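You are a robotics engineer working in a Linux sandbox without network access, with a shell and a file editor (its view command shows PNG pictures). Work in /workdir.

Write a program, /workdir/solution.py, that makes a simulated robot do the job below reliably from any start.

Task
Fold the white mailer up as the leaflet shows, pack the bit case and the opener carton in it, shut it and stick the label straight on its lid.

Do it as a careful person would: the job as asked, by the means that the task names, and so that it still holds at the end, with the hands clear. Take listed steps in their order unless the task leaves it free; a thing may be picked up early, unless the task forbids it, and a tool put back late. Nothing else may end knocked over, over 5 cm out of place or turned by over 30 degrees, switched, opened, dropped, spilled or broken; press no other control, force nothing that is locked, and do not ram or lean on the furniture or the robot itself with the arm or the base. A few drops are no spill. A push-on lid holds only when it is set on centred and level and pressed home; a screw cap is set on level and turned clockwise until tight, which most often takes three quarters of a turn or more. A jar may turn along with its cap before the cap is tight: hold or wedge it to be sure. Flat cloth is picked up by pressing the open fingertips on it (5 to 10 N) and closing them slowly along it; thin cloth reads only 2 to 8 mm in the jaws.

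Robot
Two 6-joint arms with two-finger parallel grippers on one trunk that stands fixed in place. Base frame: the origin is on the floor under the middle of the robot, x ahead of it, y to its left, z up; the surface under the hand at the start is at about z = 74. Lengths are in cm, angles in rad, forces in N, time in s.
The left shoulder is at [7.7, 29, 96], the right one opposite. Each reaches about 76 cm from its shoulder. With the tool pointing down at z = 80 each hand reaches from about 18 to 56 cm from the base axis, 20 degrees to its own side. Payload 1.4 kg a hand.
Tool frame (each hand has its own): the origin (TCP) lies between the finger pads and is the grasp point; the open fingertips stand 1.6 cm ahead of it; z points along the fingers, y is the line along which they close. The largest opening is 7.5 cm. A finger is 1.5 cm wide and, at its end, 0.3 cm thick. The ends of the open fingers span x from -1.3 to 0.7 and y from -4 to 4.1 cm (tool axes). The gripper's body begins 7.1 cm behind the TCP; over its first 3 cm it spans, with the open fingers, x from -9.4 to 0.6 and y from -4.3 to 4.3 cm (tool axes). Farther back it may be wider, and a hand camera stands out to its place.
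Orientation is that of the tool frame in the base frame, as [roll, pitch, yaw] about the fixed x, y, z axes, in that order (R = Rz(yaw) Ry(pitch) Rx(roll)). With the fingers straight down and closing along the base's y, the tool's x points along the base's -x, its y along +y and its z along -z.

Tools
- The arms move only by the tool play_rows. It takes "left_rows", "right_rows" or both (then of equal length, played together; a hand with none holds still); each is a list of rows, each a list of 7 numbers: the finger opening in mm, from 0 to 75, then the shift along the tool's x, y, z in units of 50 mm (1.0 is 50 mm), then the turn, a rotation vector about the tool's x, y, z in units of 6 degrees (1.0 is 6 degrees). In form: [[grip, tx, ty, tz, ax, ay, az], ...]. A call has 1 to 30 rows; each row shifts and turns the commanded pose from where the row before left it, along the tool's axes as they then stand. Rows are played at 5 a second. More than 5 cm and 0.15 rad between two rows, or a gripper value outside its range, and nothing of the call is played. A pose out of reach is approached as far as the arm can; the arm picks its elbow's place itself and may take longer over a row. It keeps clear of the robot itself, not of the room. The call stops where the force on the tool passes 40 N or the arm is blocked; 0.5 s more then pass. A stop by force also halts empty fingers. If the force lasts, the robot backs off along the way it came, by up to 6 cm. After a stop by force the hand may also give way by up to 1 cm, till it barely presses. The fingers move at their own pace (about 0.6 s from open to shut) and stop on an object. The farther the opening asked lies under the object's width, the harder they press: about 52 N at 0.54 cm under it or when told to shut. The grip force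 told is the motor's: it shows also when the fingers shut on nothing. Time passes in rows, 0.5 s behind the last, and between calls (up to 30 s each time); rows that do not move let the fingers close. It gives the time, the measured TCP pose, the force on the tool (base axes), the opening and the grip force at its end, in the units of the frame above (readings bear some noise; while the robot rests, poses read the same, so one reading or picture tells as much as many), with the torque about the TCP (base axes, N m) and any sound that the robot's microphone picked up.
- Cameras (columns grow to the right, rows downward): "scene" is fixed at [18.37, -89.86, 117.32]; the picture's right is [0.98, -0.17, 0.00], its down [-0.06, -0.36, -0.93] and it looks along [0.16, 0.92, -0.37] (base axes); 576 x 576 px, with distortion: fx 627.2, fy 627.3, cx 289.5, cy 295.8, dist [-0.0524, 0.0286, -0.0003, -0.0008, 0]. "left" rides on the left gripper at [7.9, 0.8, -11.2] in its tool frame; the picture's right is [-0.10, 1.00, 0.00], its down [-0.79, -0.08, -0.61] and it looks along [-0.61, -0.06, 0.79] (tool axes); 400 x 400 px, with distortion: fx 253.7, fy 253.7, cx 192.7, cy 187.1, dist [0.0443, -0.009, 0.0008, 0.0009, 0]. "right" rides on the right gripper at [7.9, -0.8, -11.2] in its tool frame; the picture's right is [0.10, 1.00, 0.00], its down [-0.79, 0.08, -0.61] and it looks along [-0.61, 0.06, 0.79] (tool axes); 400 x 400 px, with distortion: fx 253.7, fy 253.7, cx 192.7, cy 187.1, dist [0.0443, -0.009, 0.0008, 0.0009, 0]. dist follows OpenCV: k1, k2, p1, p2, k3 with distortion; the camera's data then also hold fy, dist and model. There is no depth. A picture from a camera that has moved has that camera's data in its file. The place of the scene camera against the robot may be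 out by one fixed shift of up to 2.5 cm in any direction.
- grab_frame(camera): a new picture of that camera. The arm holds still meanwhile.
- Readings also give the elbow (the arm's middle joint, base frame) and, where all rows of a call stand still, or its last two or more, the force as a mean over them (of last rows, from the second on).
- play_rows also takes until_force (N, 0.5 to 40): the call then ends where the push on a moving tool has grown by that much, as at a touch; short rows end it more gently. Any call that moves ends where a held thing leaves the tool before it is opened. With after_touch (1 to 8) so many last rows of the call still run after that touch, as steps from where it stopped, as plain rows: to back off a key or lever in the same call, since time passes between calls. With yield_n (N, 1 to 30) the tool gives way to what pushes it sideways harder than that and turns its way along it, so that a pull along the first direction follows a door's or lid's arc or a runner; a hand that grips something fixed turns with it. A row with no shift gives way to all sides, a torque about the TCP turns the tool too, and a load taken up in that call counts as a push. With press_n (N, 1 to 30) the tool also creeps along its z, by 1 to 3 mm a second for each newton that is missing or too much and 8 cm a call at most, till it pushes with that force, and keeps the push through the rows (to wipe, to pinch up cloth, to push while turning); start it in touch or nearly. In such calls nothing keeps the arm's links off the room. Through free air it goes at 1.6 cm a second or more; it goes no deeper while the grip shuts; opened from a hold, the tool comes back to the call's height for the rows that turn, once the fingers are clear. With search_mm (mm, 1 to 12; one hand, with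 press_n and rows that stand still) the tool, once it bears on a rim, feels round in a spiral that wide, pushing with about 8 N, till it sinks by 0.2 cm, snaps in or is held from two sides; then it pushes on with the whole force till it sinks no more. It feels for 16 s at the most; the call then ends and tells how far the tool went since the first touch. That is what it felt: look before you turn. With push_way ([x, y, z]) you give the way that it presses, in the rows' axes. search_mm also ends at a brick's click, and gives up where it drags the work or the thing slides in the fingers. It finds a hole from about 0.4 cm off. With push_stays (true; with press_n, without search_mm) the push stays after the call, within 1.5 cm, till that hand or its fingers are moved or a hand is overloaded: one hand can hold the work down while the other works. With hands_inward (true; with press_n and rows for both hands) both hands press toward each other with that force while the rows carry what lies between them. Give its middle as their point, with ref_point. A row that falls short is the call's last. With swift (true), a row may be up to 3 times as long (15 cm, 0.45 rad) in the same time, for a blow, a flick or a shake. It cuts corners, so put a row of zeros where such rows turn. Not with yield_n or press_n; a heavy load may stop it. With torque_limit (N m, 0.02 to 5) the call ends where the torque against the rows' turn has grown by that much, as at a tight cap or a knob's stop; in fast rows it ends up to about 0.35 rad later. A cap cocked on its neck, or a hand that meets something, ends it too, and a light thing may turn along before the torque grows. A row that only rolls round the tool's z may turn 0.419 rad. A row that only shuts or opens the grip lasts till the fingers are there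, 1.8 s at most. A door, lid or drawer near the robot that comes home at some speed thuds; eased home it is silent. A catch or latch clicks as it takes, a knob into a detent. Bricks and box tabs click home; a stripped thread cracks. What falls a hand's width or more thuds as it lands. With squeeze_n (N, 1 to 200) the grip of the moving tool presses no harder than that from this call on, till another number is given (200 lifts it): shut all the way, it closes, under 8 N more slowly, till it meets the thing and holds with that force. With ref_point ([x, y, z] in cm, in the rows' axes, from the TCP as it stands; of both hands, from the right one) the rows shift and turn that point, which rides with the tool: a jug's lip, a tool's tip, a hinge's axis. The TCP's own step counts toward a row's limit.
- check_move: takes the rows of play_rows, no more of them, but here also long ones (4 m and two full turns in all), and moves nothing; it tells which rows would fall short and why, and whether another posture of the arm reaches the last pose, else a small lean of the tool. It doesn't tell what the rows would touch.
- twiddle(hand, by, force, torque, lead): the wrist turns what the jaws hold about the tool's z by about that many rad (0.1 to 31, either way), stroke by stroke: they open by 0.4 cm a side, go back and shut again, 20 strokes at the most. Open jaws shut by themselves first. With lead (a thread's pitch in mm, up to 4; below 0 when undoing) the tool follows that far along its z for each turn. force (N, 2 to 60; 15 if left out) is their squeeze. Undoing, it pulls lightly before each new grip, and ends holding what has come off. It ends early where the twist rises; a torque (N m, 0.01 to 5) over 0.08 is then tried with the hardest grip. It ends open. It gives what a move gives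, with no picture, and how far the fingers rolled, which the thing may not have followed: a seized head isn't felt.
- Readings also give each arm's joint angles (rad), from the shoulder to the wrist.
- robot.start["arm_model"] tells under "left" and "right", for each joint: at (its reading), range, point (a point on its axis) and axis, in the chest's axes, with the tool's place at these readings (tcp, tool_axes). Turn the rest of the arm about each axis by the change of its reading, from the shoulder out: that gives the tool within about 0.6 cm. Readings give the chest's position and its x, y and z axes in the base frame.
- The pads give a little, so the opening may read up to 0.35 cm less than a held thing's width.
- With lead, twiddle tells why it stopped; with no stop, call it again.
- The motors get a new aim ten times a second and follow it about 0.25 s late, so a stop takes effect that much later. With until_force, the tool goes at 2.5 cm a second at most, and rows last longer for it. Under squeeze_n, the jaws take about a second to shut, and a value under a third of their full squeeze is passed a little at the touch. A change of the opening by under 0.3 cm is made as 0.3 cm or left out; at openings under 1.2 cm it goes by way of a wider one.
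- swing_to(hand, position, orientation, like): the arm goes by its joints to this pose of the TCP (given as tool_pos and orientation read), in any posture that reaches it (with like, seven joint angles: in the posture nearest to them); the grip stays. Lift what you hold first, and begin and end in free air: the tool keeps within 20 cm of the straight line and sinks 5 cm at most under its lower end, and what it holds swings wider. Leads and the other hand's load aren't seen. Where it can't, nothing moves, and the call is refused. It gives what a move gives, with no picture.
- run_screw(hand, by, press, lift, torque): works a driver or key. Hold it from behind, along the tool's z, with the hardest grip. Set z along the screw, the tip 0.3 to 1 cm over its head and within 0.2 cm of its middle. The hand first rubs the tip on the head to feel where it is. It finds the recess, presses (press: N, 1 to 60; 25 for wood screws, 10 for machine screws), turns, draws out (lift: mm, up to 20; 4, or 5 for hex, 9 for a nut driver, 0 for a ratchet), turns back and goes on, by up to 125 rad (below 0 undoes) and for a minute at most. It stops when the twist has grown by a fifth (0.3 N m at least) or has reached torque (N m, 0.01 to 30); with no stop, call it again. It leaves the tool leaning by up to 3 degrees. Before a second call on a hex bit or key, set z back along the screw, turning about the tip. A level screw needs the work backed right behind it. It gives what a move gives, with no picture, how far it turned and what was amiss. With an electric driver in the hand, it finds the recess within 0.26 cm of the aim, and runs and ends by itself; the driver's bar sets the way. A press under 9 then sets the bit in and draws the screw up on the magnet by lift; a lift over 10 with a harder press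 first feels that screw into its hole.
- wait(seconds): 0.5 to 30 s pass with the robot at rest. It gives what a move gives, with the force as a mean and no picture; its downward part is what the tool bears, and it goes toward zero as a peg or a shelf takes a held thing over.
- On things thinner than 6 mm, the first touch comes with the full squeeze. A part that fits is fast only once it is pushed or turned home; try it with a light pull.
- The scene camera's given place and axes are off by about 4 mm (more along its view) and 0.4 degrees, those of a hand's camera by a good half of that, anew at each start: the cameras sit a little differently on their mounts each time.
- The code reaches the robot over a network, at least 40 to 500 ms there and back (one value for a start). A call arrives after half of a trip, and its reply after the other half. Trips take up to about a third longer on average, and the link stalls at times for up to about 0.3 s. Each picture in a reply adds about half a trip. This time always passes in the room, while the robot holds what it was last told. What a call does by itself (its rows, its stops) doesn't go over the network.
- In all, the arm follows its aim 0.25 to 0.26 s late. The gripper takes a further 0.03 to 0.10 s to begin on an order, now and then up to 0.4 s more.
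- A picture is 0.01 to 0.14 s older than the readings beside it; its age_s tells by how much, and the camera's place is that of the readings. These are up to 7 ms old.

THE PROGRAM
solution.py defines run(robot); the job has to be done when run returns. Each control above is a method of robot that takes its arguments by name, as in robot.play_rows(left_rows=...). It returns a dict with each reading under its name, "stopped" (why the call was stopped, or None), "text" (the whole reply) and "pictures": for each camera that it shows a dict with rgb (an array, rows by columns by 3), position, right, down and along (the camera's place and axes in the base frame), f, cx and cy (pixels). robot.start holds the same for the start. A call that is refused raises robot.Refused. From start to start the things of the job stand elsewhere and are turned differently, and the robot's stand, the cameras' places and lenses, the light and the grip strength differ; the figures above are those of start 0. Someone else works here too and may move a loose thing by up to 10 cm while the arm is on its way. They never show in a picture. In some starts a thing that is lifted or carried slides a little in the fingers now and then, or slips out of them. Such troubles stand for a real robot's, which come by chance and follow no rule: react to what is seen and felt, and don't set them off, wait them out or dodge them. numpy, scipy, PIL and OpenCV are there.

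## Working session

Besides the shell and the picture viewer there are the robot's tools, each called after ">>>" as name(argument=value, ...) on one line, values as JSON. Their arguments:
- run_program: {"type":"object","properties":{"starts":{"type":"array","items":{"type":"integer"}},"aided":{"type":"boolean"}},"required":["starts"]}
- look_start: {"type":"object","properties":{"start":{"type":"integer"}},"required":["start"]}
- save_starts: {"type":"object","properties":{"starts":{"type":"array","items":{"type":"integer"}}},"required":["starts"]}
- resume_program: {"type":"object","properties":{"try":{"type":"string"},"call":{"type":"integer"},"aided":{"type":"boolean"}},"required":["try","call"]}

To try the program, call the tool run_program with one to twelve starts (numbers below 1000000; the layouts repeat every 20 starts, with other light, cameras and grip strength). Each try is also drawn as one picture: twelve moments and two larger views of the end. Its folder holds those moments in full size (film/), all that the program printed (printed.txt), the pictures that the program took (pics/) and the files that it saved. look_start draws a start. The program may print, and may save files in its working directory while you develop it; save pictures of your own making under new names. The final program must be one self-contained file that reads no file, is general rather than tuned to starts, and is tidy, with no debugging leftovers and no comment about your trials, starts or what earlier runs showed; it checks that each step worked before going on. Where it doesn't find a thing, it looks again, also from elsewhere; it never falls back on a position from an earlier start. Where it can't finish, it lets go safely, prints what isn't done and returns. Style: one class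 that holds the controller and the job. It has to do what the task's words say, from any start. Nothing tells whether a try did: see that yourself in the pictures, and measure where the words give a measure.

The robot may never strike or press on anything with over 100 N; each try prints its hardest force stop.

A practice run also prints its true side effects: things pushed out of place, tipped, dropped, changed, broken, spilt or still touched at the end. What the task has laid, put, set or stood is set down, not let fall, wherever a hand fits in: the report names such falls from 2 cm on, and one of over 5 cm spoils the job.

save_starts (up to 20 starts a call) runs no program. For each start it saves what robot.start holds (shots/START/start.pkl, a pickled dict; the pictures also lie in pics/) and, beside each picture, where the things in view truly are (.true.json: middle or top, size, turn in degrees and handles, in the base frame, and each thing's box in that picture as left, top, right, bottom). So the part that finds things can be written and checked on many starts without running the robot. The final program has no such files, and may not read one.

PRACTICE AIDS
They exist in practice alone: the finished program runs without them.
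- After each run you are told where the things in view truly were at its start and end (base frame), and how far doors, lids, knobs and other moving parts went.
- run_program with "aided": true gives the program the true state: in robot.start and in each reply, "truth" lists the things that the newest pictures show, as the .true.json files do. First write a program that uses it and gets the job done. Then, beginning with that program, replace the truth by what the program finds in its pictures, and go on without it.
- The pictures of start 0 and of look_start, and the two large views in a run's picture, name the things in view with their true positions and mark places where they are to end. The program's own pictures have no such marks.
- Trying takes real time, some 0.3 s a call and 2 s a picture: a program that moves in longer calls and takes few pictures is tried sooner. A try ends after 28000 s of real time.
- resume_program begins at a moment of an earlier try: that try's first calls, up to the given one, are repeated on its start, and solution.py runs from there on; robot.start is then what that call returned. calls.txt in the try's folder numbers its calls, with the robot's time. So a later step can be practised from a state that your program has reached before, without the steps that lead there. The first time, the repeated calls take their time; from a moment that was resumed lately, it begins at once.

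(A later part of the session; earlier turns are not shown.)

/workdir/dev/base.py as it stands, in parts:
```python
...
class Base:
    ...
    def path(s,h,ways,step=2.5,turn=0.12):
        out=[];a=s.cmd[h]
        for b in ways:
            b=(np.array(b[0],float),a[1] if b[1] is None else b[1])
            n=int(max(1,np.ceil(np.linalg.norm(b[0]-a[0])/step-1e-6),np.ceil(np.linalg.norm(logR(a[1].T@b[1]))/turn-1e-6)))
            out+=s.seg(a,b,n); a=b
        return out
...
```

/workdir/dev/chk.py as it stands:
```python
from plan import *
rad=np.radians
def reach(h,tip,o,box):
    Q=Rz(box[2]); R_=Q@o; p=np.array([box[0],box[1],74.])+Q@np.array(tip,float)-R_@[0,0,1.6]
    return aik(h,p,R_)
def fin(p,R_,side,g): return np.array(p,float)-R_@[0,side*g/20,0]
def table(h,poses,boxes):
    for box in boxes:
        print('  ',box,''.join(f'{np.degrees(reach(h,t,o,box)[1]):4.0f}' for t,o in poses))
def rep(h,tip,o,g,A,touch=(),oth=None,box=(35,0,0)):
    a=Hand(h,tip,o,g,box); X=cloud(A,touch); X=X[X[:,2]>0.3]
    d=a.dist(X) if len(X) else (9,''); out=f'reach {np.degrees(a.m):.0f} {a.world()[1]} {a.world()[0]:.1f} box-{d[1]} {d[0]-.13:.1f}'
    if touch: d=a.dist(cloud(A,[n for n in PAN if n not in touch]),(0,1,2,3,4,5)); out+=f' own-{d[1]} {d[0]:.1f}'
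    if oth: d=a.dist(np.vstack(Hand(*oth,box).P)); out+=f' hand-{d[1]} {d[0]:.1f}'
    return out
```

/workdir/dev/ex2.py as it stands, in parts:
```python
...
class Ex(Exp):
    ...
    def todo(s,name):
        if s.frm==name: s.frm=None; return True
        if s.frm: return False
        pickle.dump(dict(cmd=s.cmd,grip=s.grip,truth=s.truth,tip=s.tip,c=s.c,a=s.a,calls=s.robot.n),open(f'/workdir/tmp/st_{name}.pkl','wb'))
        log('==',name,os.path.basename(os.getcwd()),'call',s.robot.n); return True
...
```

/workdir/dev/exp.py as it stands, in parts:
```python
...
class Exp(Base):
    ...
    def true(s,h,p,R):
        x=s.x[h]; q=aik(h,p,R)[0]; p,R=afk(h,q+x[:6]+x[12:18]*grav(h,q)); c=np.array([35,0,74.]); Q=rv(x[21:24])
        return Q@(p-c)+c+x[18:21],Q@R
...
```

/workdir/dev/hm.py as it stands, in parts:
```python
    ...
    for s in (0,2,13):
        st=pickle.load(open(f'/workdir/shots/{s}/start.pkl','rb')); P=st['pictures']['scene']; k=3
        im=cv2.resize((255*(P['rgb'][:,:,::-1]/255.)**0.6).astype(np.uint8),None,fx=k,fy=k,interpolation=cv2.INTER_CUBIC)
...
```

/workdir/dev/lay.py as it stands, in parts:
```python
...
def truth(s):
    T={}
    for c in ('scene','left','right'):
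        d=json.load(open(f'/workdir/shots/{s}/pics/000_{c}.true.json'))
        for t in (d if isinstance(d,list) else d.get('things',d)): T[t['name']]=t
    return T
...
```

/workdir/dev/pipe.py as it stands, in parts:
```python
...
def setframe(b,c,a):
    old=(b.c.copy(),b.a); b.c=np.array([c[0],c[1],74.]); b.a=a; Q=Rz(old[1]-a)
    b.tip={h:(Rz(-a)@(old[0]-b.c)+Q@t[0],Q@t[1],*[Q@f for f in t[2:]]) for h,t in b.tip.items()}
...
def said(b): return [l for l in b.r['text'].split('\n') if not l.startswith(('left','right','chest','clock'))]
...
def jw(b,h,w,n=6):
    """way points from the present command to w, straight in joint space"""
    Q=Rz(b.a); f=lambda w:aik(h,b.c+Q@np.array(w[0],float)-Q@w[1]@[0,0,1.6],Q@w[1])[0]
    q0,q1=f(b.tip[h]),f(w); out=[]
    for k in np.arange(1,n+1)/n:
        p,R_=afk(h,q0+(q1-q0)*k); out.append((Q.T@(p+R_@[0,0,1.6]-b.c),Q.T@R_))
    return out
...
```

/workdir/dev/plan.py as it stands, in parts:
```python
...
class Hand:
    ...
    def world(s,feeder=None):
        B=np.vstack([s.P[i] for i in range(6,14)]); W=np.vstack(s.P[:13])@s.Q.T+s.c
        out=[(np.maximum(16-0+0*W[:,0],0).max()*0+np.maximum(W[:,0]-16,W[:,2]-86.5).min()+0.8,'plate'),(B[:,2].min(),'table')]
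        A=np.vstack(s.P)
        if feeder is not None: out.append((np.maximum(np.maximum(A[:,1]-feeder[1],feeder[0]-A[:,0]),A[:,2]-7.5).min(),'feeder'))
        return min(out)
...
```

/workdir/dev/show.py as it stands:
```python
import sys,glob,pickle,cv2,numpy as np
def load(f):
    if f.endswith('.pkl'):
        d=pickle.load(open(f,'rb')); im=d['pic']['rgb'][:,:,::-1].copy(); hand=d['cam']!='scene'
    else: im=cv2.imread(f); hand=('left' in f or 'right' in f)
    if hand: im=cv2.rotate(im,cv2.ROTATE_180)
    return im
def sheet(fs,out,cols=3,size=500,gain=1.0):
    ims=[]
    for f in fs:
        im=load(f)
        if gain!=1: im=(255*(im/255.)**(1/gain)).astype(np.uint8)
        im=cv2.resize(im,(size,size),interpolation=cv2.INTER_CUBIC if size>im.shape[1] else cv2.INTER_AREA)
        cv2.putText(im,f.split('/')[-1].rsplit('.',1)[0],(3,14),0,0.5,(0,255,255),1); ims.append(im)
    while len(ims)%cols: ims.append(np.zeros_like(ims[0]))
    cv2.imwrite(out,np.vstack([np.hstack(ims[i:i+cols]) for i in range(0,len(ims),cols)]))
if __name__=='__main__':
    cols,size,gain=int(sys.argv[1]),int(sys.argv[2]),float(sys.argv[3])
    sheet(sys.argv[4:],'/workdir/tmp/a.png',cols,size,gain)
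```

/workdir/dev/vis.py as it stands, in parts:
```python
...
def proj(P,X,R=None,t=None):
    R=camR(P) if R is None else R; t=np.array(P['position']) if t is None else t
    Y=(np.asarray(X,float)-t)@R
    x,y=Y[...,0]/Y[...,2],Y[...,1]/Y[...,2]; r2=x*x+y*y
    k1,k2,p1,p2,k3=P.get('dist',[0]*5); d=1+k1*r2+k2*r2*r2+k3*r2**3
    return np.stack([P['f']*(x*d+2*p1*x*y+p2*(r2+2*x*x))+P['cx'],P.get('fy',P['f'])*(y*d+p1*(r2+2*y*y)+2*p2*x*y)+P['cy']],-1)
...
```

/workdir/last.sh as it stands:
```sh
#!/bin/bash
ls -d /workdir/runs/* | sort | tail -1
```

View /workdir/tmp/a.png

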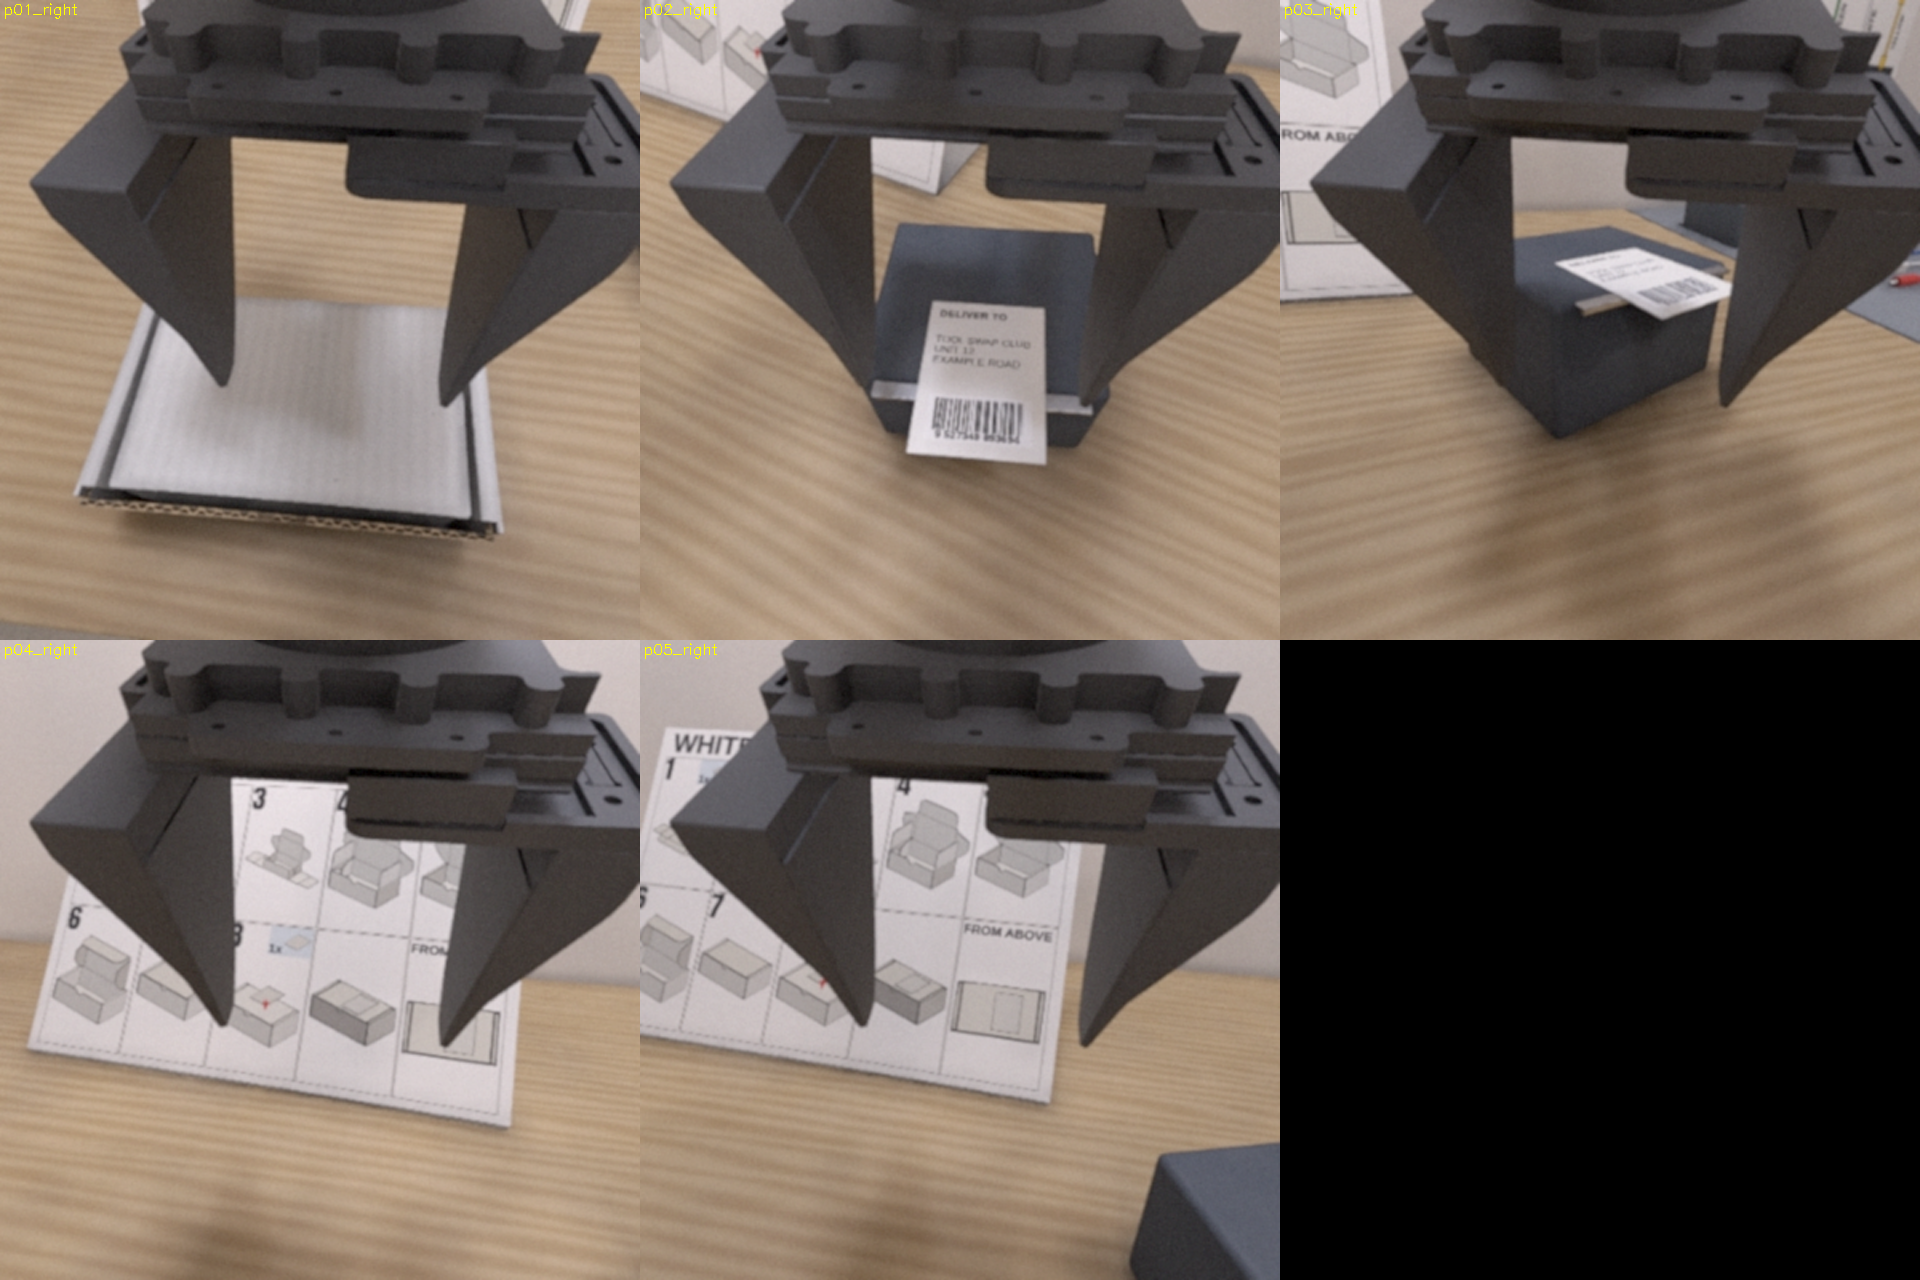

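```bash
cd /workdir; cat dev/vis.py dev/lay.py; cat > tmp/t.py <<'E'
import sys; sys.path.insert(0,'/workdir/dev')
from vis import *
import json,pickle,glob
for s in range(20):
    for c in ('scene','left','right'):
        d=json.load(open(f'shots/{s}/pics/000_{c}.true.json')); T=d if isinstance(d,list) else d.get('things',d)
        for t in T:
            if 'leaflet' in t['name']: print(s,c,t)
E
python3 tmp/t.py | cut -c1-230
```

```text
import numpy as np,cv2
from kin import *
def camK(P): return np.array([[P['f'],0,P['cx']],[0,P.get('fy',P['f']),P['cy']],[0,0,1.]])
def camR(P):
    u,_,v=np.linalg.svd(np.array([P['right'],P['down'],P['along']]).T); return u@v
def proj(P,X,R=None,t=None):
    R=camR(P) if R is None else R; t=np.array(P['position']) if t is None else t
    Y=(np.asarray(X,float)-t)@R
    x,y=Y[...,0]/Y[...,2],Y[...,1]/Y[...,2]; r2=x*x+y*y
    k1,k2,p1,p2,k3=P.get('dist',[0]*5); d=1+k1*r2+k2*r2*r2+k3*r2**3
    return np.stack([P['f']*(x*d+2*p1*x*y+p2*(r2+2*x*x))+P['cx'],P.get('fy',P['f'])*(y*d+p1*(r2+2*y*y)+2*p2*x*y)+P['cy']],-1)
def ray(P,uv,R=None):
    R=camR(P) if R is None else R
    n=cv2.undistortPoints(np.asarray(uv,float).reshape(-1,1,2),camK(P),np.array(P.get('dist',[0.]*5),float)).reshape(-1,2)
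    return np.c_[n,np.ones(len(n))]@R.T
def ortho(P,c,a,xr,yr,z=0.25,s=20,R=None,t=None):
    xs=np.arange(xr[1],xr[0],-1/s); ys=np.arange(yr[1],yr[0],-1/s)
    X,Y=np.meshgrid(xs,ys,indexing='ij')
    W=np.stack([X,Y,np.full_like(X,z)],-1)@Rz(a).T+c
    uv=proj(P,W,R,t).astype(np.float32)
    return cv2.remap(P['rgb'],uv[...,0],uv[...,1],cv2.INTER_CUBIC)
import sys; sys.path.insert(0,'/workdir/dev')
from flat import *
import pickle,json,glob
def truth(s):
    T={}
    for c in ('scene','left','right'):
        d=json.load(open(f'/workdir/shots/{s}/pics/000_{c}.true.json'))
        for t in (d if isinstance(d,list) else d.get('things',d)): T[t['name']]=t
    return T
def rect(t):
    a,b=t['size'][:2]; return np.array([[a,b,0],[a,-b,0],[-a,-b,0],[-a,b,0]])/2@Rz(t['yaw']).T+t['centre']
if __name__=='__main__':
  ims=[]
  for s in range(20):
    T=truth(s); m=T['white mailer']; c=np.array([*m['centre'][:2],74]); a=(m['yaw']+180)%180-90
    im=np.full((260,380,3),255,np.uint8); k=3.2
    px=lambda P:np.c_[190-P[:,1]*k,260-P[:,0]*k].astype(np.int32)
    cv2.polylines(im,[px(np.c_[POLY,np.zeros(len(POLY))]@Rz(a).T+c)],True,(0,0,0))
    txt=[]
    for n,col in (('bit case',(0,150,0)),('opener carton',(0,100,255)),('label',(255,0,0))):
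        if n in T:
            cv2.polylines(im,[px(rect(T[n]))],True,col); txt.append((n[:3],((T[n]['centre']-c)@Rz(a))[:2].round(),round(T[n]['yaw']-a)))
    if 'label' in T:
        l=T['label']; f=dict(size=[12,11.8],yaw=l['yaw'],centre=np.array(l['centre'])+Rz(l['yaw'])@[0,4.3,0]); cv2.polylines(im,[px(rect(f))],True,(80,80,80))
    cv2.line(im,(0,int(260-14*k)),(380,int(260-14*k)),(0,0,255)); cv2.line(im,(0,int(260-38*k)),(380,int(260-38*k)),(200,200,255)); cv2.line(im,(190,0),(190,260),(200,200,255))
    cv2.putText(im,f'{s} x{c[0]:.0f} y{c[1]:.0f} a{a:.0f}',(3,14),0,0.5,(0,0,0),1); cv2.rectangle(im,(0,0),(379,259),(0,0,0)); ims.append(im); print(s,c[:2],a,*txt)
  cv2.imwrite('/workdir/tmp/a.png',np.vstack([np.hstack(ims[i:i+5]) for i in range(0,20,5)]))
```

```bash
cd /workdir; cat > tmp/t.py <<'E'
import sys; sys.path.insert(0,'/workdir/dev')
from lay import *
ims=[]
for s in range(20):
    T=truth(s); m=T['white mailer']; c=np.array([*m['centre'][:2],74]); a=(m['yaw']+180)%180-90
    P=pickle.load(open(f'shots/{s}/start.pkl','rb'))['pictures']['scene']
    g=cv2.cvtColor(P['rgb'],cv2.COLOR_RGB2BGR)
    u,v=np.meshgrid(np.linspace(30,-30,420),np.linspace(20,-18,266))
    W=np.stack([43.4+v*0.45,u,13.3+v*0.89],-1)@Rz(a).T+c
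    uv=proj(P,W).astype(np.float32); im=cv2.remap(g,uv[...,0],uv[...,1],cv2.INTER_CUBIC)
    cv2.putText(im,str(s),(3,14),0,0.5,(0,255,255),1); ims.append(im)
cv2.imwrite('tmp/a.png',np.vstack([np.hstack(ims[i:i+4]) for i in range(0,20,4)]))
E
python3 tmp/t.py
```

```text
(no output)
```

View /workdir/tmp/a.png

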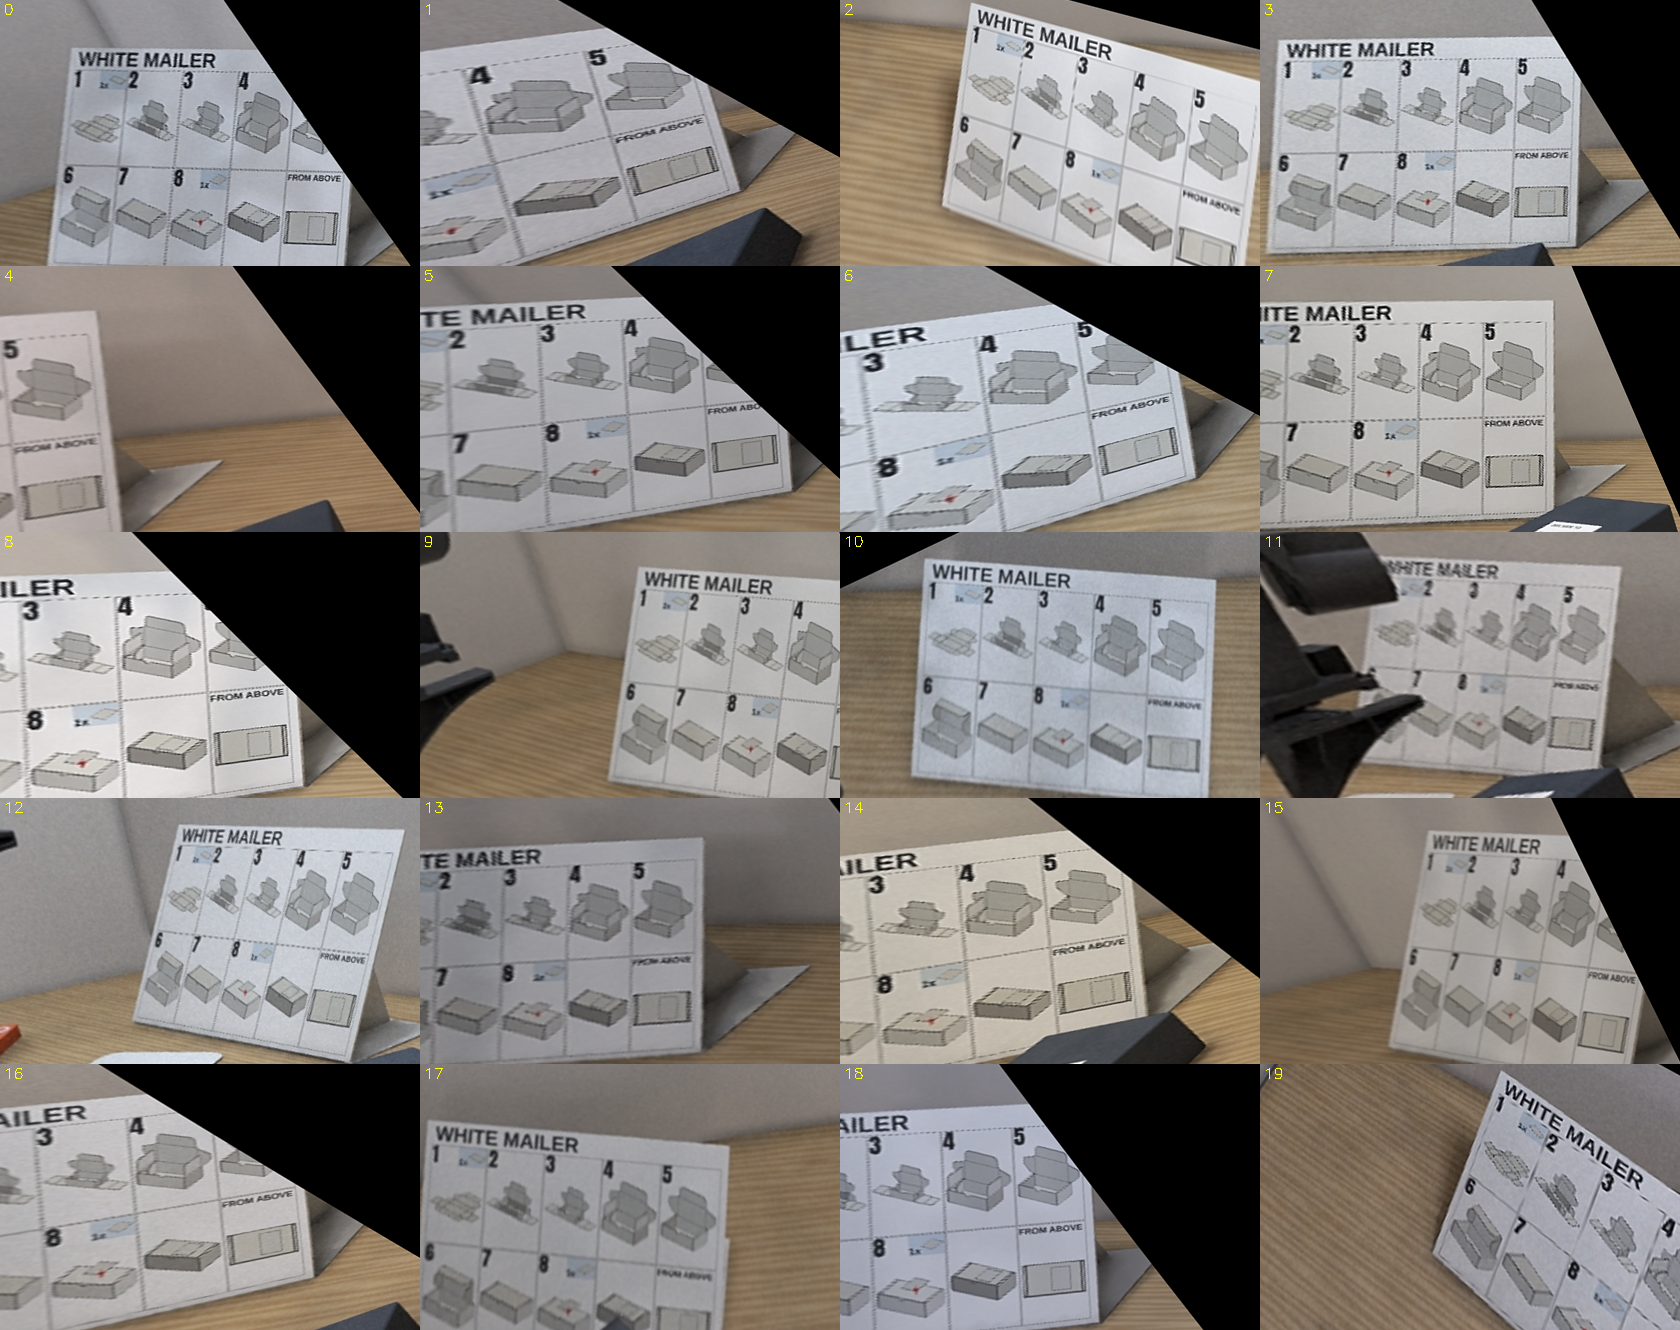

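```bash
cd /workdir; cat > tmp/t.py <<'E'
import sys; sys.path.insert(0,'/workdir/dev')
from chk import *
from lay import truth
def lo(beta,gam,side):
    z=np.array([1,0,0.]); x=np.array([0,side,0.]); return Ry(beta)@Rz(gam)@np.c_[x,np.cross(z,x),z]
LB=[]
for s in range(20):
    T=truth(s)
    if 'label' in T: l=T['label']; LB.append((l['centre'][0],l['centre'][1],l['yaw']+90))
print(np.array(LB).T)
def sc(tip,o,box,g):
    a=Hand(R,tip,o,g,box)
    return min(np.degrees(a.m)/5,a.world()[0])
for side in (1,-1):
  for beta in (15,30,45,60):
    out=[]
    for gam in (-60,-45,-30,-15,0,15,30,45,60,75):
        o=lo(beta,gam,side)
        pk=np.array([min(sc(np.array([-2.7,0,7.5])-3*o[:,2],o,b,30),sc([-2.7,0,7.5],o,b,30)) for b in LB])
        pl=sc([-2.7,-1.75,7.3],o,(37,0,0),10)
        out.append(f'{gam}:{(pk>1).sum():2d}/{pl:4.1f}')
    print(side,beta,'  '.join(out))
E
python3 tmp/t.py
```

```text
[[ 36.3  39.2  44.4  49.9  46.3  39.   52.9  46.   36.6  41.4  36.3  50.2  48.9  41.2  41.6  47.6  40.2  44.2  37.3  50. ]
 [-43.3 -40.  -43.2 -32.7 -30.7 -30.  -28.  -46.6 -44.3 -47.6 -41.9 -30.5 -24.9 -51.6 -29.  -40.4 -45.8 -35.1 -42.8 -42.5]
 [-25.   16.   22.   21.   29.  -13.    4.  -15.   -7.   35.   15.   16.  -19.   20.  -10.   31.   12.  -33.   16.   25. ]]
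1 15 -60: 0/-9.2  -45: 1/-3.6  -30: 0/-4.8  -15: 3/-8.5  0: 7/-1.9  15: 9/-2.5  30: 7/-5.3  45: 3/-5.7  60: 3/-4.8  75: 1/-3.5
1 30 -60: 2/-7.5  -45: 6/-5.5  -30:10/-10.0  -15:14/-8.4  0:16/-3.1  15:16/-0.1  30:14/ 0.7  45: 9/-1.2  60: 7/-1.6  75: 0/-1.8
1 45 -60: 7/-7.0  -45: 9/-9.5  -30:11/-11.6  -15:16/-7.5  0:16/-3.9  15:19/-1.4  30:17/ 0.3  45:11/ 1.2  60: 7/ 1.3  75: 0/-0.3
1 60 -60:10/-10.2  -45:14/-12.1  -30:16/-9.2  -15:17/-6.3  0:18/-3.8  15:20/-1.9  30:16/-0.5  45: 9/ 0.2  60: 6/ 0.1  75: 0/-1.4
-1 15 -60: 4/-10.7  -45: 5/-8.6  -30: 5/ 1.0  -15: 2/ 0.2  0: 1/-1.7  15: 0/-2.2  30: 0/-2.2  45: 1/-5.1  60: 0/-6.8  75: 0/-6.9
-1 30 -60: 7/-9.1  -45:10/-6.2  -30:10/ 3.9  -15: 8/ 2.3  0: 6/ 2.2  15: 5/ 2.3  30: 2/ 2.0  45: 1/ 0.4  60: 1/-2.6  75: 2/-4.2
-1 45 -60:14/-8.1  -45:15/-5.2  -30:11/ 4.0  -15:10/ 5.6  0: 8/ 5.4  15: 5/ 5.6  30: 5/ 5.3  45: 4/ 3.8  60: 2/ 2.3  75: 1/-1.1
-1 60 -60:13/-8.2  -45:14/-5.0  -30:15/ 2.8  -15:11/ 8.1  0: 9/ 8.6  15: 7/ 8.5  30: 6/ 7.3  45: 4/ 5.4  60: 2/ 4.4  75: 1/ 1.9
```

```bash
cd /workdir; cat >> tmp/t.py <<'E'
print()
G=range(-45,61,10); B=(20,30,40,50,60,70)
for box in ((37,0,0),(39,-2,0)):
  PL={(side,gam):max((sc([-2.7,-1.75,7.3],lo(be,gam,side),box,10),be) for be in (30,45,60)) for side in (1,-1) for gam in G}
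  print(box,{k:(round(float(v[0]),1),v[1]) for k,v in PL.items()})
  for i,b in enumerate(LB):
    res=[]
    for side in (1,-1):
        r=[]
        for gam in G:
            if PL[side,gam][0]<0: continue
            for beta in B:
                o=lo(beta,gam,side); pk=min(sc(np.array([-2.7,0,7.5])-3*o[:,2],o,b,30),sc([-2.7,0,7.5],o,b,30))
                r.append((round(float(min(pk,PL[side,gam][0],2.5)),1),-beta,side,gam))
        res.append(max(r))
    print(i,b,res)
E
sed -i 's/^for side in (1,-1):$/for side in ():/' tmp/t.py; python3 tmp/t.py
```

```text
[[ 36.3  39.2  44.4  49.9  46.3  39.   52.9  46.   36.6  41.4  36.3  50.2  48.9  41.2  41.6  47.6  40.2  44.2  37.3  50. ]
 [-43.3 -40.  -43.2 -32.7 -30.7 -30.  -28.  -46.6 -44.3 -47.6 -41.9 -30.5 -24.9 -51.6 -29.  -40.4 -45.8 -35.1 -42.8 -42.5]
 [-25.   16.   22.   21.   29.  -13.    4.  -15.   -7.   35.   15.   16.  -19.   20.  -10.   31.   12.  -33.   16.   25. ]]

(37, 0, 0) {(1, -45): (-5.5, 30), (1, -35): (-8.3, 30), (1, -25): (-8.2, 60), (1, -15): (-6.3, 60), (1, -5): (-4.6, 60), (1, 5): (-1.9, 30), (1, 15): (-0.1, 30), (1, 25): (1.1, 30), (1, 35): (0.6, 45), (1, 45): (1.2, 45), (1, 55): (1.4, 45), (-1, -45): (-5.0, 60), (-1, -35): (1.6, 45), (-1, -25): (5.4, 45), (-1, -15): (8.1, 60), (-1, -5): (8.5, 60), (-1, 5): (8.7, 60), (-1, 15): (8.5, 60), (-1, 25): (8.1, 60), (-1, 35): (6.6, 60), (-1, 45): (5.4, 60), (-1, 55): (4.6, 60)}
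0 (36.3, -43.3, -25.0) [(1.4, -50, 1, 55), (2.5, -30, -1, -25)]
1 (39.2, -40.0, 16.0) [(1.1, -20, 1, 25), (2.0, -60, -1, -25)]
2 (44.4, -43.2, 22.0) [(1.1, -20, 1, 25), (1.3, -40, -1, -35)]
3 (49.9, -32.7, 21.0) [(1.2, -30, 1, 45), (2.5, -30, -1, -25)]
4 (46.3, -30.7, 29.0) [(1.1, -20, 1, 25), (2.4, -50, -1, -25)]
5 (39.0, -30.0, -13.0) [(1.4, -20, 1, 55), (2.5, -20, -1, -25)]
6 (52.9, -28.0, 4.0) [(1.4, -20, 1, 55), (2.5, -20, -1, 35)]
7 (46.0, -46.6, -15.0) [(1.4, -20, 1, 55), (2.5, -30, -1, 15)]
8 (36.6, -44.3, -7.0) [(1.4, -40, 1, 55), (2.5, -60, -1, -5)]
9 (41.4, -47.6, 35.0) [(-1.0, -60, 1, 25), (-2.0, -30, -1, -35)]
10 (36.3, -41.9, 15.0) [(1.1, -30, 1, 25), (1.6, -70, -1, -35)]
11 (50.2, -30.5, 16.0) [(1.2, -20, 1, 45), (2.5, -30, -1, 5)]
12 (48.9, -24.9, -19.0) [(1.4, -30, 1, 55), (2.5, -20, -1, 5)]
13 (41.2, -51.6, 20.0) [(1.1, -40, 1, 25), (-0.7, -30, -1, -35)]
14 (41.6, -29.0, -10.0) [(1.4, -20, 1, 55), (2.5, -20, -1, -25)]
15 (47.6, -40.4, 31.0) [(1.1, -20, 1, 25), (0.5, -40, -1, -35)]
16 (40.2, -45.8, 12.0) [(1.1, -20, 1, 25), (1.5, -50, -1, -35)]
17 (44.2, -35.1, -33.0) [(1.4, -30, 1, 55), (2.5, -20, -1, -5)]
18 (37.3, -42.8, 16.0) [(1.1, -30, 1, 25), (1.5, -70, -1, -35)]
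19 (50.0, -42.5, 25.0) [(1.1, -20, 1, 25), (1.3, -20, -1, -15)]
(39, -2, 0) {(1, -45): (-6.4, 30), (1, -35): (-9.2, 60), (1, -25): (-7.2, 60), (1, -15): (-5.2, 60), (1, -5): (-3.1, 30), (1, 5): (-0.8, 30), (1, 15): (0.8, 30), (1, 25): (1.7, 30), (1, 35): (1.4, 45), (1, 45): (1.9, 45), (1, 55): (2.1, 45), (-1, -45): (-2.5, 45), (-1, -35): (3.0, 45), (-1, -25): (7.1, 45), (-1, -15): (9.0, 60), (-1, -5): (9.9, 60), (-1, 5): (9.9, 60), (-1, 15): (9.6, 60), (-1, 25): (8.0, 60), (-1, 35): (6.6, 60), (-1, 45): (5.6, 60), (-1, 55): (5.0, 60)}
0 (36.3, -43.3, -25.0) [(2.1, -60, 1, 55), (2.5, -20, -1, -35)]
1 (39.2, -40.0, 16.0) [(1.7, -20, 1, 25), (2.5, -70, -1, -35)]
2 (44.4, -43.2, 22.0) [(1.7, -20, 1, 25), (1.3, -40, -1, -35)]
3 (49.9, -32.7, 21.0) [(1.9, -30, 1, 45), (2.5, -30, -1, -25)]
4 (46.3, -30.7, 29.0) [(1.7, -20, 1, 25), (2.5, -50, -1, -35)]
5 (39.0, -30.0, -13.0) [(2.1, -30, 1, 55), (2.5, -20, -1, -25)]
6 (52.9, -28.0, 4.0) [(2.1, -30, 1, 55), (2.5, -20, -1, 35)]
7 (46.0, -46.6, -15.0) [(2.1, -30, 1, 55), (2.5, -20, -1, -35)]
8 (36.6, -44.3, -7.0) [(1.9, -30, 1, 45), (2.5, -50, -1, -35)]
9 (41.4, -47.6, 35.0) [(0.8, -30, 1, 15), (-2.0, -30, -1, -35)]
10 (36.3, -41.9, 15.0) [(1.7, -30, 1, 25), (2.3, -70, -1, -35)]
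11 (50.2, -30.5, 16.0) [(1.9, -20, 1, 45), (2.5, -30, -1, 5)]
12 (48.9, -24.9, -19.0) [(2.1, -30, 1, 55), (2.5, -20, -1, 5)]
13 (41.2, -51.6, 20.0) [(1.4, -50, 1, 25), (-0.7, -30, -1, -35)]
14 (41.6, -29.0, -10.0) [(2.1, -20, 1, 55), (2.5, -20, -1, -25)]
15 (47.6, -40.4, 31.0) [(1.7, -30, 1, 25), (0.5, -40, -1, -35)]
16 (40.2, -45.8, 12.0) [(1.7, -20, 1, 25), (1.5, -50, -1, -35)]
17 (44.2, -35.1, -33.0) [(2.1, -40, 1, 55), (2.5, -20, -1, -5)]
18 (37.3, -42.8, 16.0) [(1.7, -30, 1, 25), (1.5, -70, -1, -35)]
19 (50.0, -42.5, 25.0) [(1.7, -20, 1, 25), (1.3, -20, -1, -15)]
```

```bash
cd /workdir; cat >> dev/pipe.py <<'E'
def labo(beta,gam,side):
    z=np.array([1,0,0.]); x=np.array([0,side,0.]); return Ry(beta)@Rz(gam)@np.c_[x,np.cross(z,x),z]
def lab(b,tag):
    t=b.truth['label']; log('    label',tag,Rz(-b.a)@(np.array(t['centre'])-b.c),t['yaw']+90-b.a,t['tilt'],t['foot_top_z'],t['size'],'' if 'label' in b.fresh else '?',said(b))
def stepPeel(b,beta=30,gam=25,side=1,grip=1.5):
    t=b.truth['label']; setframe(b,t['centre'],t['yaw']+90); o=labo(beta,gam,side); p=np.array([-4+grip,0,7.5])
    b.mv(R,*jw(b,R,(p+[-4,0,8],o)),(p+[-4,0,0.8],o),g=30,free=True); b.pic('right')
    b.mv(R,(p+[-2,0,0.3],o),(p,o),step=0.8); b.pic('right'); lab(b,'around')
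    b.mv(R,(p,o),g=0); b.pic('right'); lab(b,'pinched')
    for d in ([0,0,1],[0.3,0,2.5],[0.8,0,4.5],[1,0,7],[0,0,10]):
        b.mv(R,(p+d,o),step=0.6); b.pic('right'); lab(b,str(d))
    b.pic('scene')
E
cat > solution.py <<'E'
import sys; sys.path.insert(0,'/workdir/dev')
from pipe import *
def run(robot):
    b=Ex(robot,11,'shut5'); b.quiet=[k+n for k in 'LR' for n in ('fear','bear','outer','inner','top')]
    b.todo('shut5')
    b.mv(L,*jw(b,L,([0,20,14],ori(-60,30,0))),free=True)
    b.mv(R,*jw(b,R,([0,-25,16],ori(30,30,0))),free=True)
    stepPeel(b); b.todo('peeled')
E
cat > tmp/t.py <<'E'
import sys; sys.path.insert(0,'/workdir/dev')
from chk import *
def lo(beta,gam,side):
    z=np.array([1,0,0.]); x=np.array([0,side,0.]); return Ry(beta)@Rz(gam)@np.c_[x,np.cross(z,x),z]
for box in ((37,0,0),(37,0,15),(37,-8,0),(37,-8,15),(40,-5,10),(40,-10,0)):
    print(box,[(g,be,round(np.degrees(Hand(R,[-2.7,-1.75,7.3],lo(be,g,1),10,box).m)),round(float(Hand(R,[-2.7,-1.75,7.3],lo(be,g,1),10,box).world()[0]),1)) for g in (15,25) for be in (20,30,45)],np.degrees(Hand(R,[-2.7,-1.75,7.3],lo(30,25,1),10,box).q))
E
python3 tmp/t.py
```

```text
(37, 0, 0) [(15, 20, 0, -0.6), (15, 30, 0, 1.5), (15, 45, -7, 5.6), (25, 20, -13, -0.7), (25, 30, 6, 1.5), (25, 45, -1, 4.5)] [ 46.7  36.2 160.7 -78.7 106.3 112.3]
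(37, 0, 15) [(15, 20, -11, 0.3), (15, 30, 15, 2.9), (15, 45, 11, 6.0), (25, 20, -13, 0.6), (25, 30, 10, 3.1), (25, 45, 16, 6.5)] [ 33.6  36.4 158.9 -78.1  81.4  99.3]
(37, -8, 0) [(15, 20, -27, -0.8), (15, 30, 3, 1.3), (15, 45, 4, 5.4), (25, 20, -35, -0.8), (25, 30, -8, 1.4), (25, 45, 8, 4.5)] [ 28.7  41.3 171.5 -95.9  90.4 103.9]
(37, -8, 15) [(15, 20, -28, -0.1), (15, 30, 4, 2.8), (15, 45, 13, 6.0), (25, 20, -22, 0.7), (25, 30, 6, 3.1), (25, 45, 16, 6.5)] [ 14.4  36.3 166.1 -82.2  64.5  89.7]
(40, -5, 10) [(15, 20, -14, 0.6), (15, 30, 13, 3.7), (15, 45, 15, 7.1), (25, 20, -14, 0.9), (25, 30, 9, 3.5), (25, 45, 19, 7.1)] [ 23.2  36.3 160.  -78.6  76.6  96.8]
(40, -10, 0) [(15, 20, -24, -0.0), (15, 30, 6, 2.5), (15, 45, 10, 6.0), (25, 20, -27, -0.1), (25, 30, -1, 2.6), (25, 45, 13, 6.2)] [ 19.4  38.4 167.4 -88.6  82.1  99.7]
```

>>> resume_program(try="093_start11", call=209, aided=true)

```text
start 11: the program ran to its end; ended at 506 s after 19 calls; force stops 0; side effects: swap label is still touched; picture: runs/095_start11/film.png
truly, at the start (base frame, cm): white mailer middle [37.8, 2.7, 74.1], turned -87.0 degrees; bit case middle [37.4, 34.9, 74.9], turned -164.0 degrees; white mailer inside top [38.2, 2.7, 74.3], turned -87.0 degrees; opener carton middle [54.1, 35.6, 74.9], turned -175.0 degrees; label middle [50.2, -30.5, 81.5], turned -74.0 degrees; white mailer left inner wall middle [36.9, 22.1, 74.1], turned to 0.0 degrees (shut 90.0, open 0.0); white mailer left wall top middle [37.0, 18.6, 74.1], turned to 0.0 degrees (shut 90.0, open 0.0); white mailer left outer wall middle [37.2, 15.1, 74.1], turned to -0.0 degrees (shut 90.0, open 0.0); white mailer left front ear middle [28.8, 13.6, 74.1], turned to -0.0 degrees (shut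 90.0, open 0.0); white mailer left back ear middle [45.6, 14.4, 74.1], turned to 0.0 degrees (shut 90.0, open 0.0); white mailer left lid wing middle [54.2, 14.0, 74.1], turned to 0.0 degrees (shut 90.0, open 0.0); white mailer front wall middle [29.3, 2.3, 74.1], turned to 0.0 degrees (shut 90.0, open 0.0); white mailer back wall middle [46.3, 3.1, 74.1], turned to -0.0 degrees (shut 90.0, open 0.0); label feeder middle [54.3, -29.3, 77.7], turned -74.0 degrees; white mailer right inner wall middle [38.7, -16.7, 74.1], turned to 0.0 degrees (shut 90.0, open 0.0); white mailer lid middle [54.7, 3.5, 74.1], turned to -0.0 degrees (shut 90.0, open 0.0)
truly, at the end (base frame, cm): label middle [50.0, -30.7, 89.6], turned -75.0 degrees; white mailer left wall top middle [36.1, 9.2, 80.5], turned to 80.3 degrees (shut 90.0, open 0.0); label feeder middle [54.3, -29.3, 77.7], turned -74.0 degrees; white mailer left inner wall middle [36.1, 8.8, 77.5], turned to 99.0 degrees (shut 90.0, open 0.0); white mailer lid middle [36.6, 0.2, 80.2], turned to 93.6 degrees (shut 90.0, open 0.0); white mailer back wall middle [41.8, 0.3, 77.3], turned to 89.0 degrees (shut 90.0, open 0.0); white mailer tuck flap middle [31.3, 0.0, 77.2], turned to 85.7 degrees (shut 90.0, open 0.0); white mailer front wall middle [30.7, 0.0, 77.3], turned to 86.2 degrees (shut 90.0, open 0.0); white mailer right wall top middle [36.5, -8.9, 80.5], turned to 81.5 degrees (shut 90.0, open 0.0); white mailer right outer wall middle [36.5, -9.2, 77.3], turned to 89.6 degrees (shut 90.0, open 0.0); white mailer right inner wall middle [36.5, -8.5, 77.5], turned to 97.8 degrees (shut 90.0, open 0.0); white mailer right front ear middle [33.3, -8.9, 77.3], turned to 89.5 degrees (shut 90.0, open 0.0); red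 plug middle [58.6, -67.0, 74.6], turned 0.0 degrees; white plug middle [62.5, -70.5, 74.6], turned 0.0 degrees
truly, parts that move: white mailer left inner wall turns from 90 (shut) to 0 (open) degrees: 0 at the start, 0 to 99 on the way, 99 at the end; white mailer left wall top turns from 90 (shut) to 0 (open) degrees: 0 at the start, 0 to 80.3 on the way, 80.3 at the end; white mailer left outer wall turns from 90 (shut) to 0 (open) degrees: -0 at the start, -0 to -0 on the way, -0 at the end; white mailer left front ear turns from 90 (shut) to 0 (open) degrees: -0 at the start, -0 to 89.5 on the way, 89.5 at the end; white mailer left back ear turns from 90 (shut) to 0 (open) degrees: 0 at the start, 0 to 0 on the way, 0 at the end; white mailer left lid wing turns from 90 (shut) to 0 (open) degrees: 0 at the start, 0 to 0 on the way, 0 at the end; white mailer front wall turns from 90 (shut) to 0 (open) degrees: 0 at the start, 0 to 86.2 on the way, 86.2 at the end; white mailer back wall turns from 90 (shut) to 0 (open) degrees: -0 at the start, -0 to 89 on the way, 89 at the end
```

```bash
cd /workdir; cat $(./last.sh)/log.txt | cut -c1-200; python3 dev/show.py 5 380 1.3 $(./last.sh)/p*.pkl
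```

```text
[484.5] left tip [ 0.3 19.7 14. ] err [ 0.3 -0.3 -0. ] [-0. -0.  0.] F [ 1. -2. -1.] 0.0
[487.8] right tip [  0.2 -24.9  16. ] err [0.2 0.1 0. ] [-0. -0.  0.] F [-3. -1. -2.] 0.0
[492.7] right tip [-7.  -0.1  8.4] err [-0.5 -0.1  0.1] [-1.  0. -0.] F [-1.  0.  2.] 2.99
[495.0] right tip [-2.6  0.2  7.4] err [-0.1  0.2 -0.1] [ 1. -0.  0.] F [-2.  1.  2.] 2.99
    label around [0.  0.  7.5] 0.0 0 [81.4, 81.6] [5.8, 8.0, 0.0]  []
[496.4] right tip [-2.3  0.1  8. ] err [0.2 0.1 0.5] [ 1. -2.  1.] F [-1. -3.  3.] 0.02
    label pinched [ 0.2 -0.1  8.1] 0.0 0 [81.5, 82.8] [5.8, 8.0, 0.0]  []
[497.9] right tip [-2.4  0.1  8.3] err [ 0.1  0.1 -0.2] [ 1. -1.  0.] F [ 1. -2. -2.] 0.02
    label [0, 0, 1] [ 0.1 -0.   8.2] -1.0 3 [81.5, 83.0] [5.8, 8.0, 0.0]  []
[499.6] right tip [-2.2  0.   9.7] err [-0.   0.  -0.3] [ 0. -0.  0.] F [ 2. -2. -4.] 0.02
    label [0.3, 0, 2.5] [ 0.2 -0.1  9. ] -1.0 20 [81.5, 84.4] [5.8, 8.0, 0.0]  []
[501.4] right tip [-1.8  0.  11.8] err [-0.1  0.  -0.2] [ 0. -0.  0.] F [ 1.  0. -3.] 0.02
    label [0.8, 0, 4.5] [ 0.3 -0.1 10.3] -1.0 35 [82.0, 86.5] [5.8, 8.0, 0.0]  []
[503.5] right tip [-1.5  0.  14.3] err [ 0.   0.  -0.2] [ 0. -0.  0.] F [-1.  0. -2.] 0.02
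    label [1, 0, 7] [ 0.6 -0.2 12.8] -1.0 35 [84.6, 89.0] [5.8, 8.0, 0.0]  []
[505.8] right tip [-2.3 -0.1 17.2] err [ 0.2 -0.1 -0.3] [ 0.  0. -0.] F [ 2. -2. -3.] 0.02
    label [0, 0, 10] [-0.2 -0.1 15.6] -1.0 35 [87.4, 91.9] [5.8, 8.0, 0.0]  []
== peeled 095_start11 call 228
```

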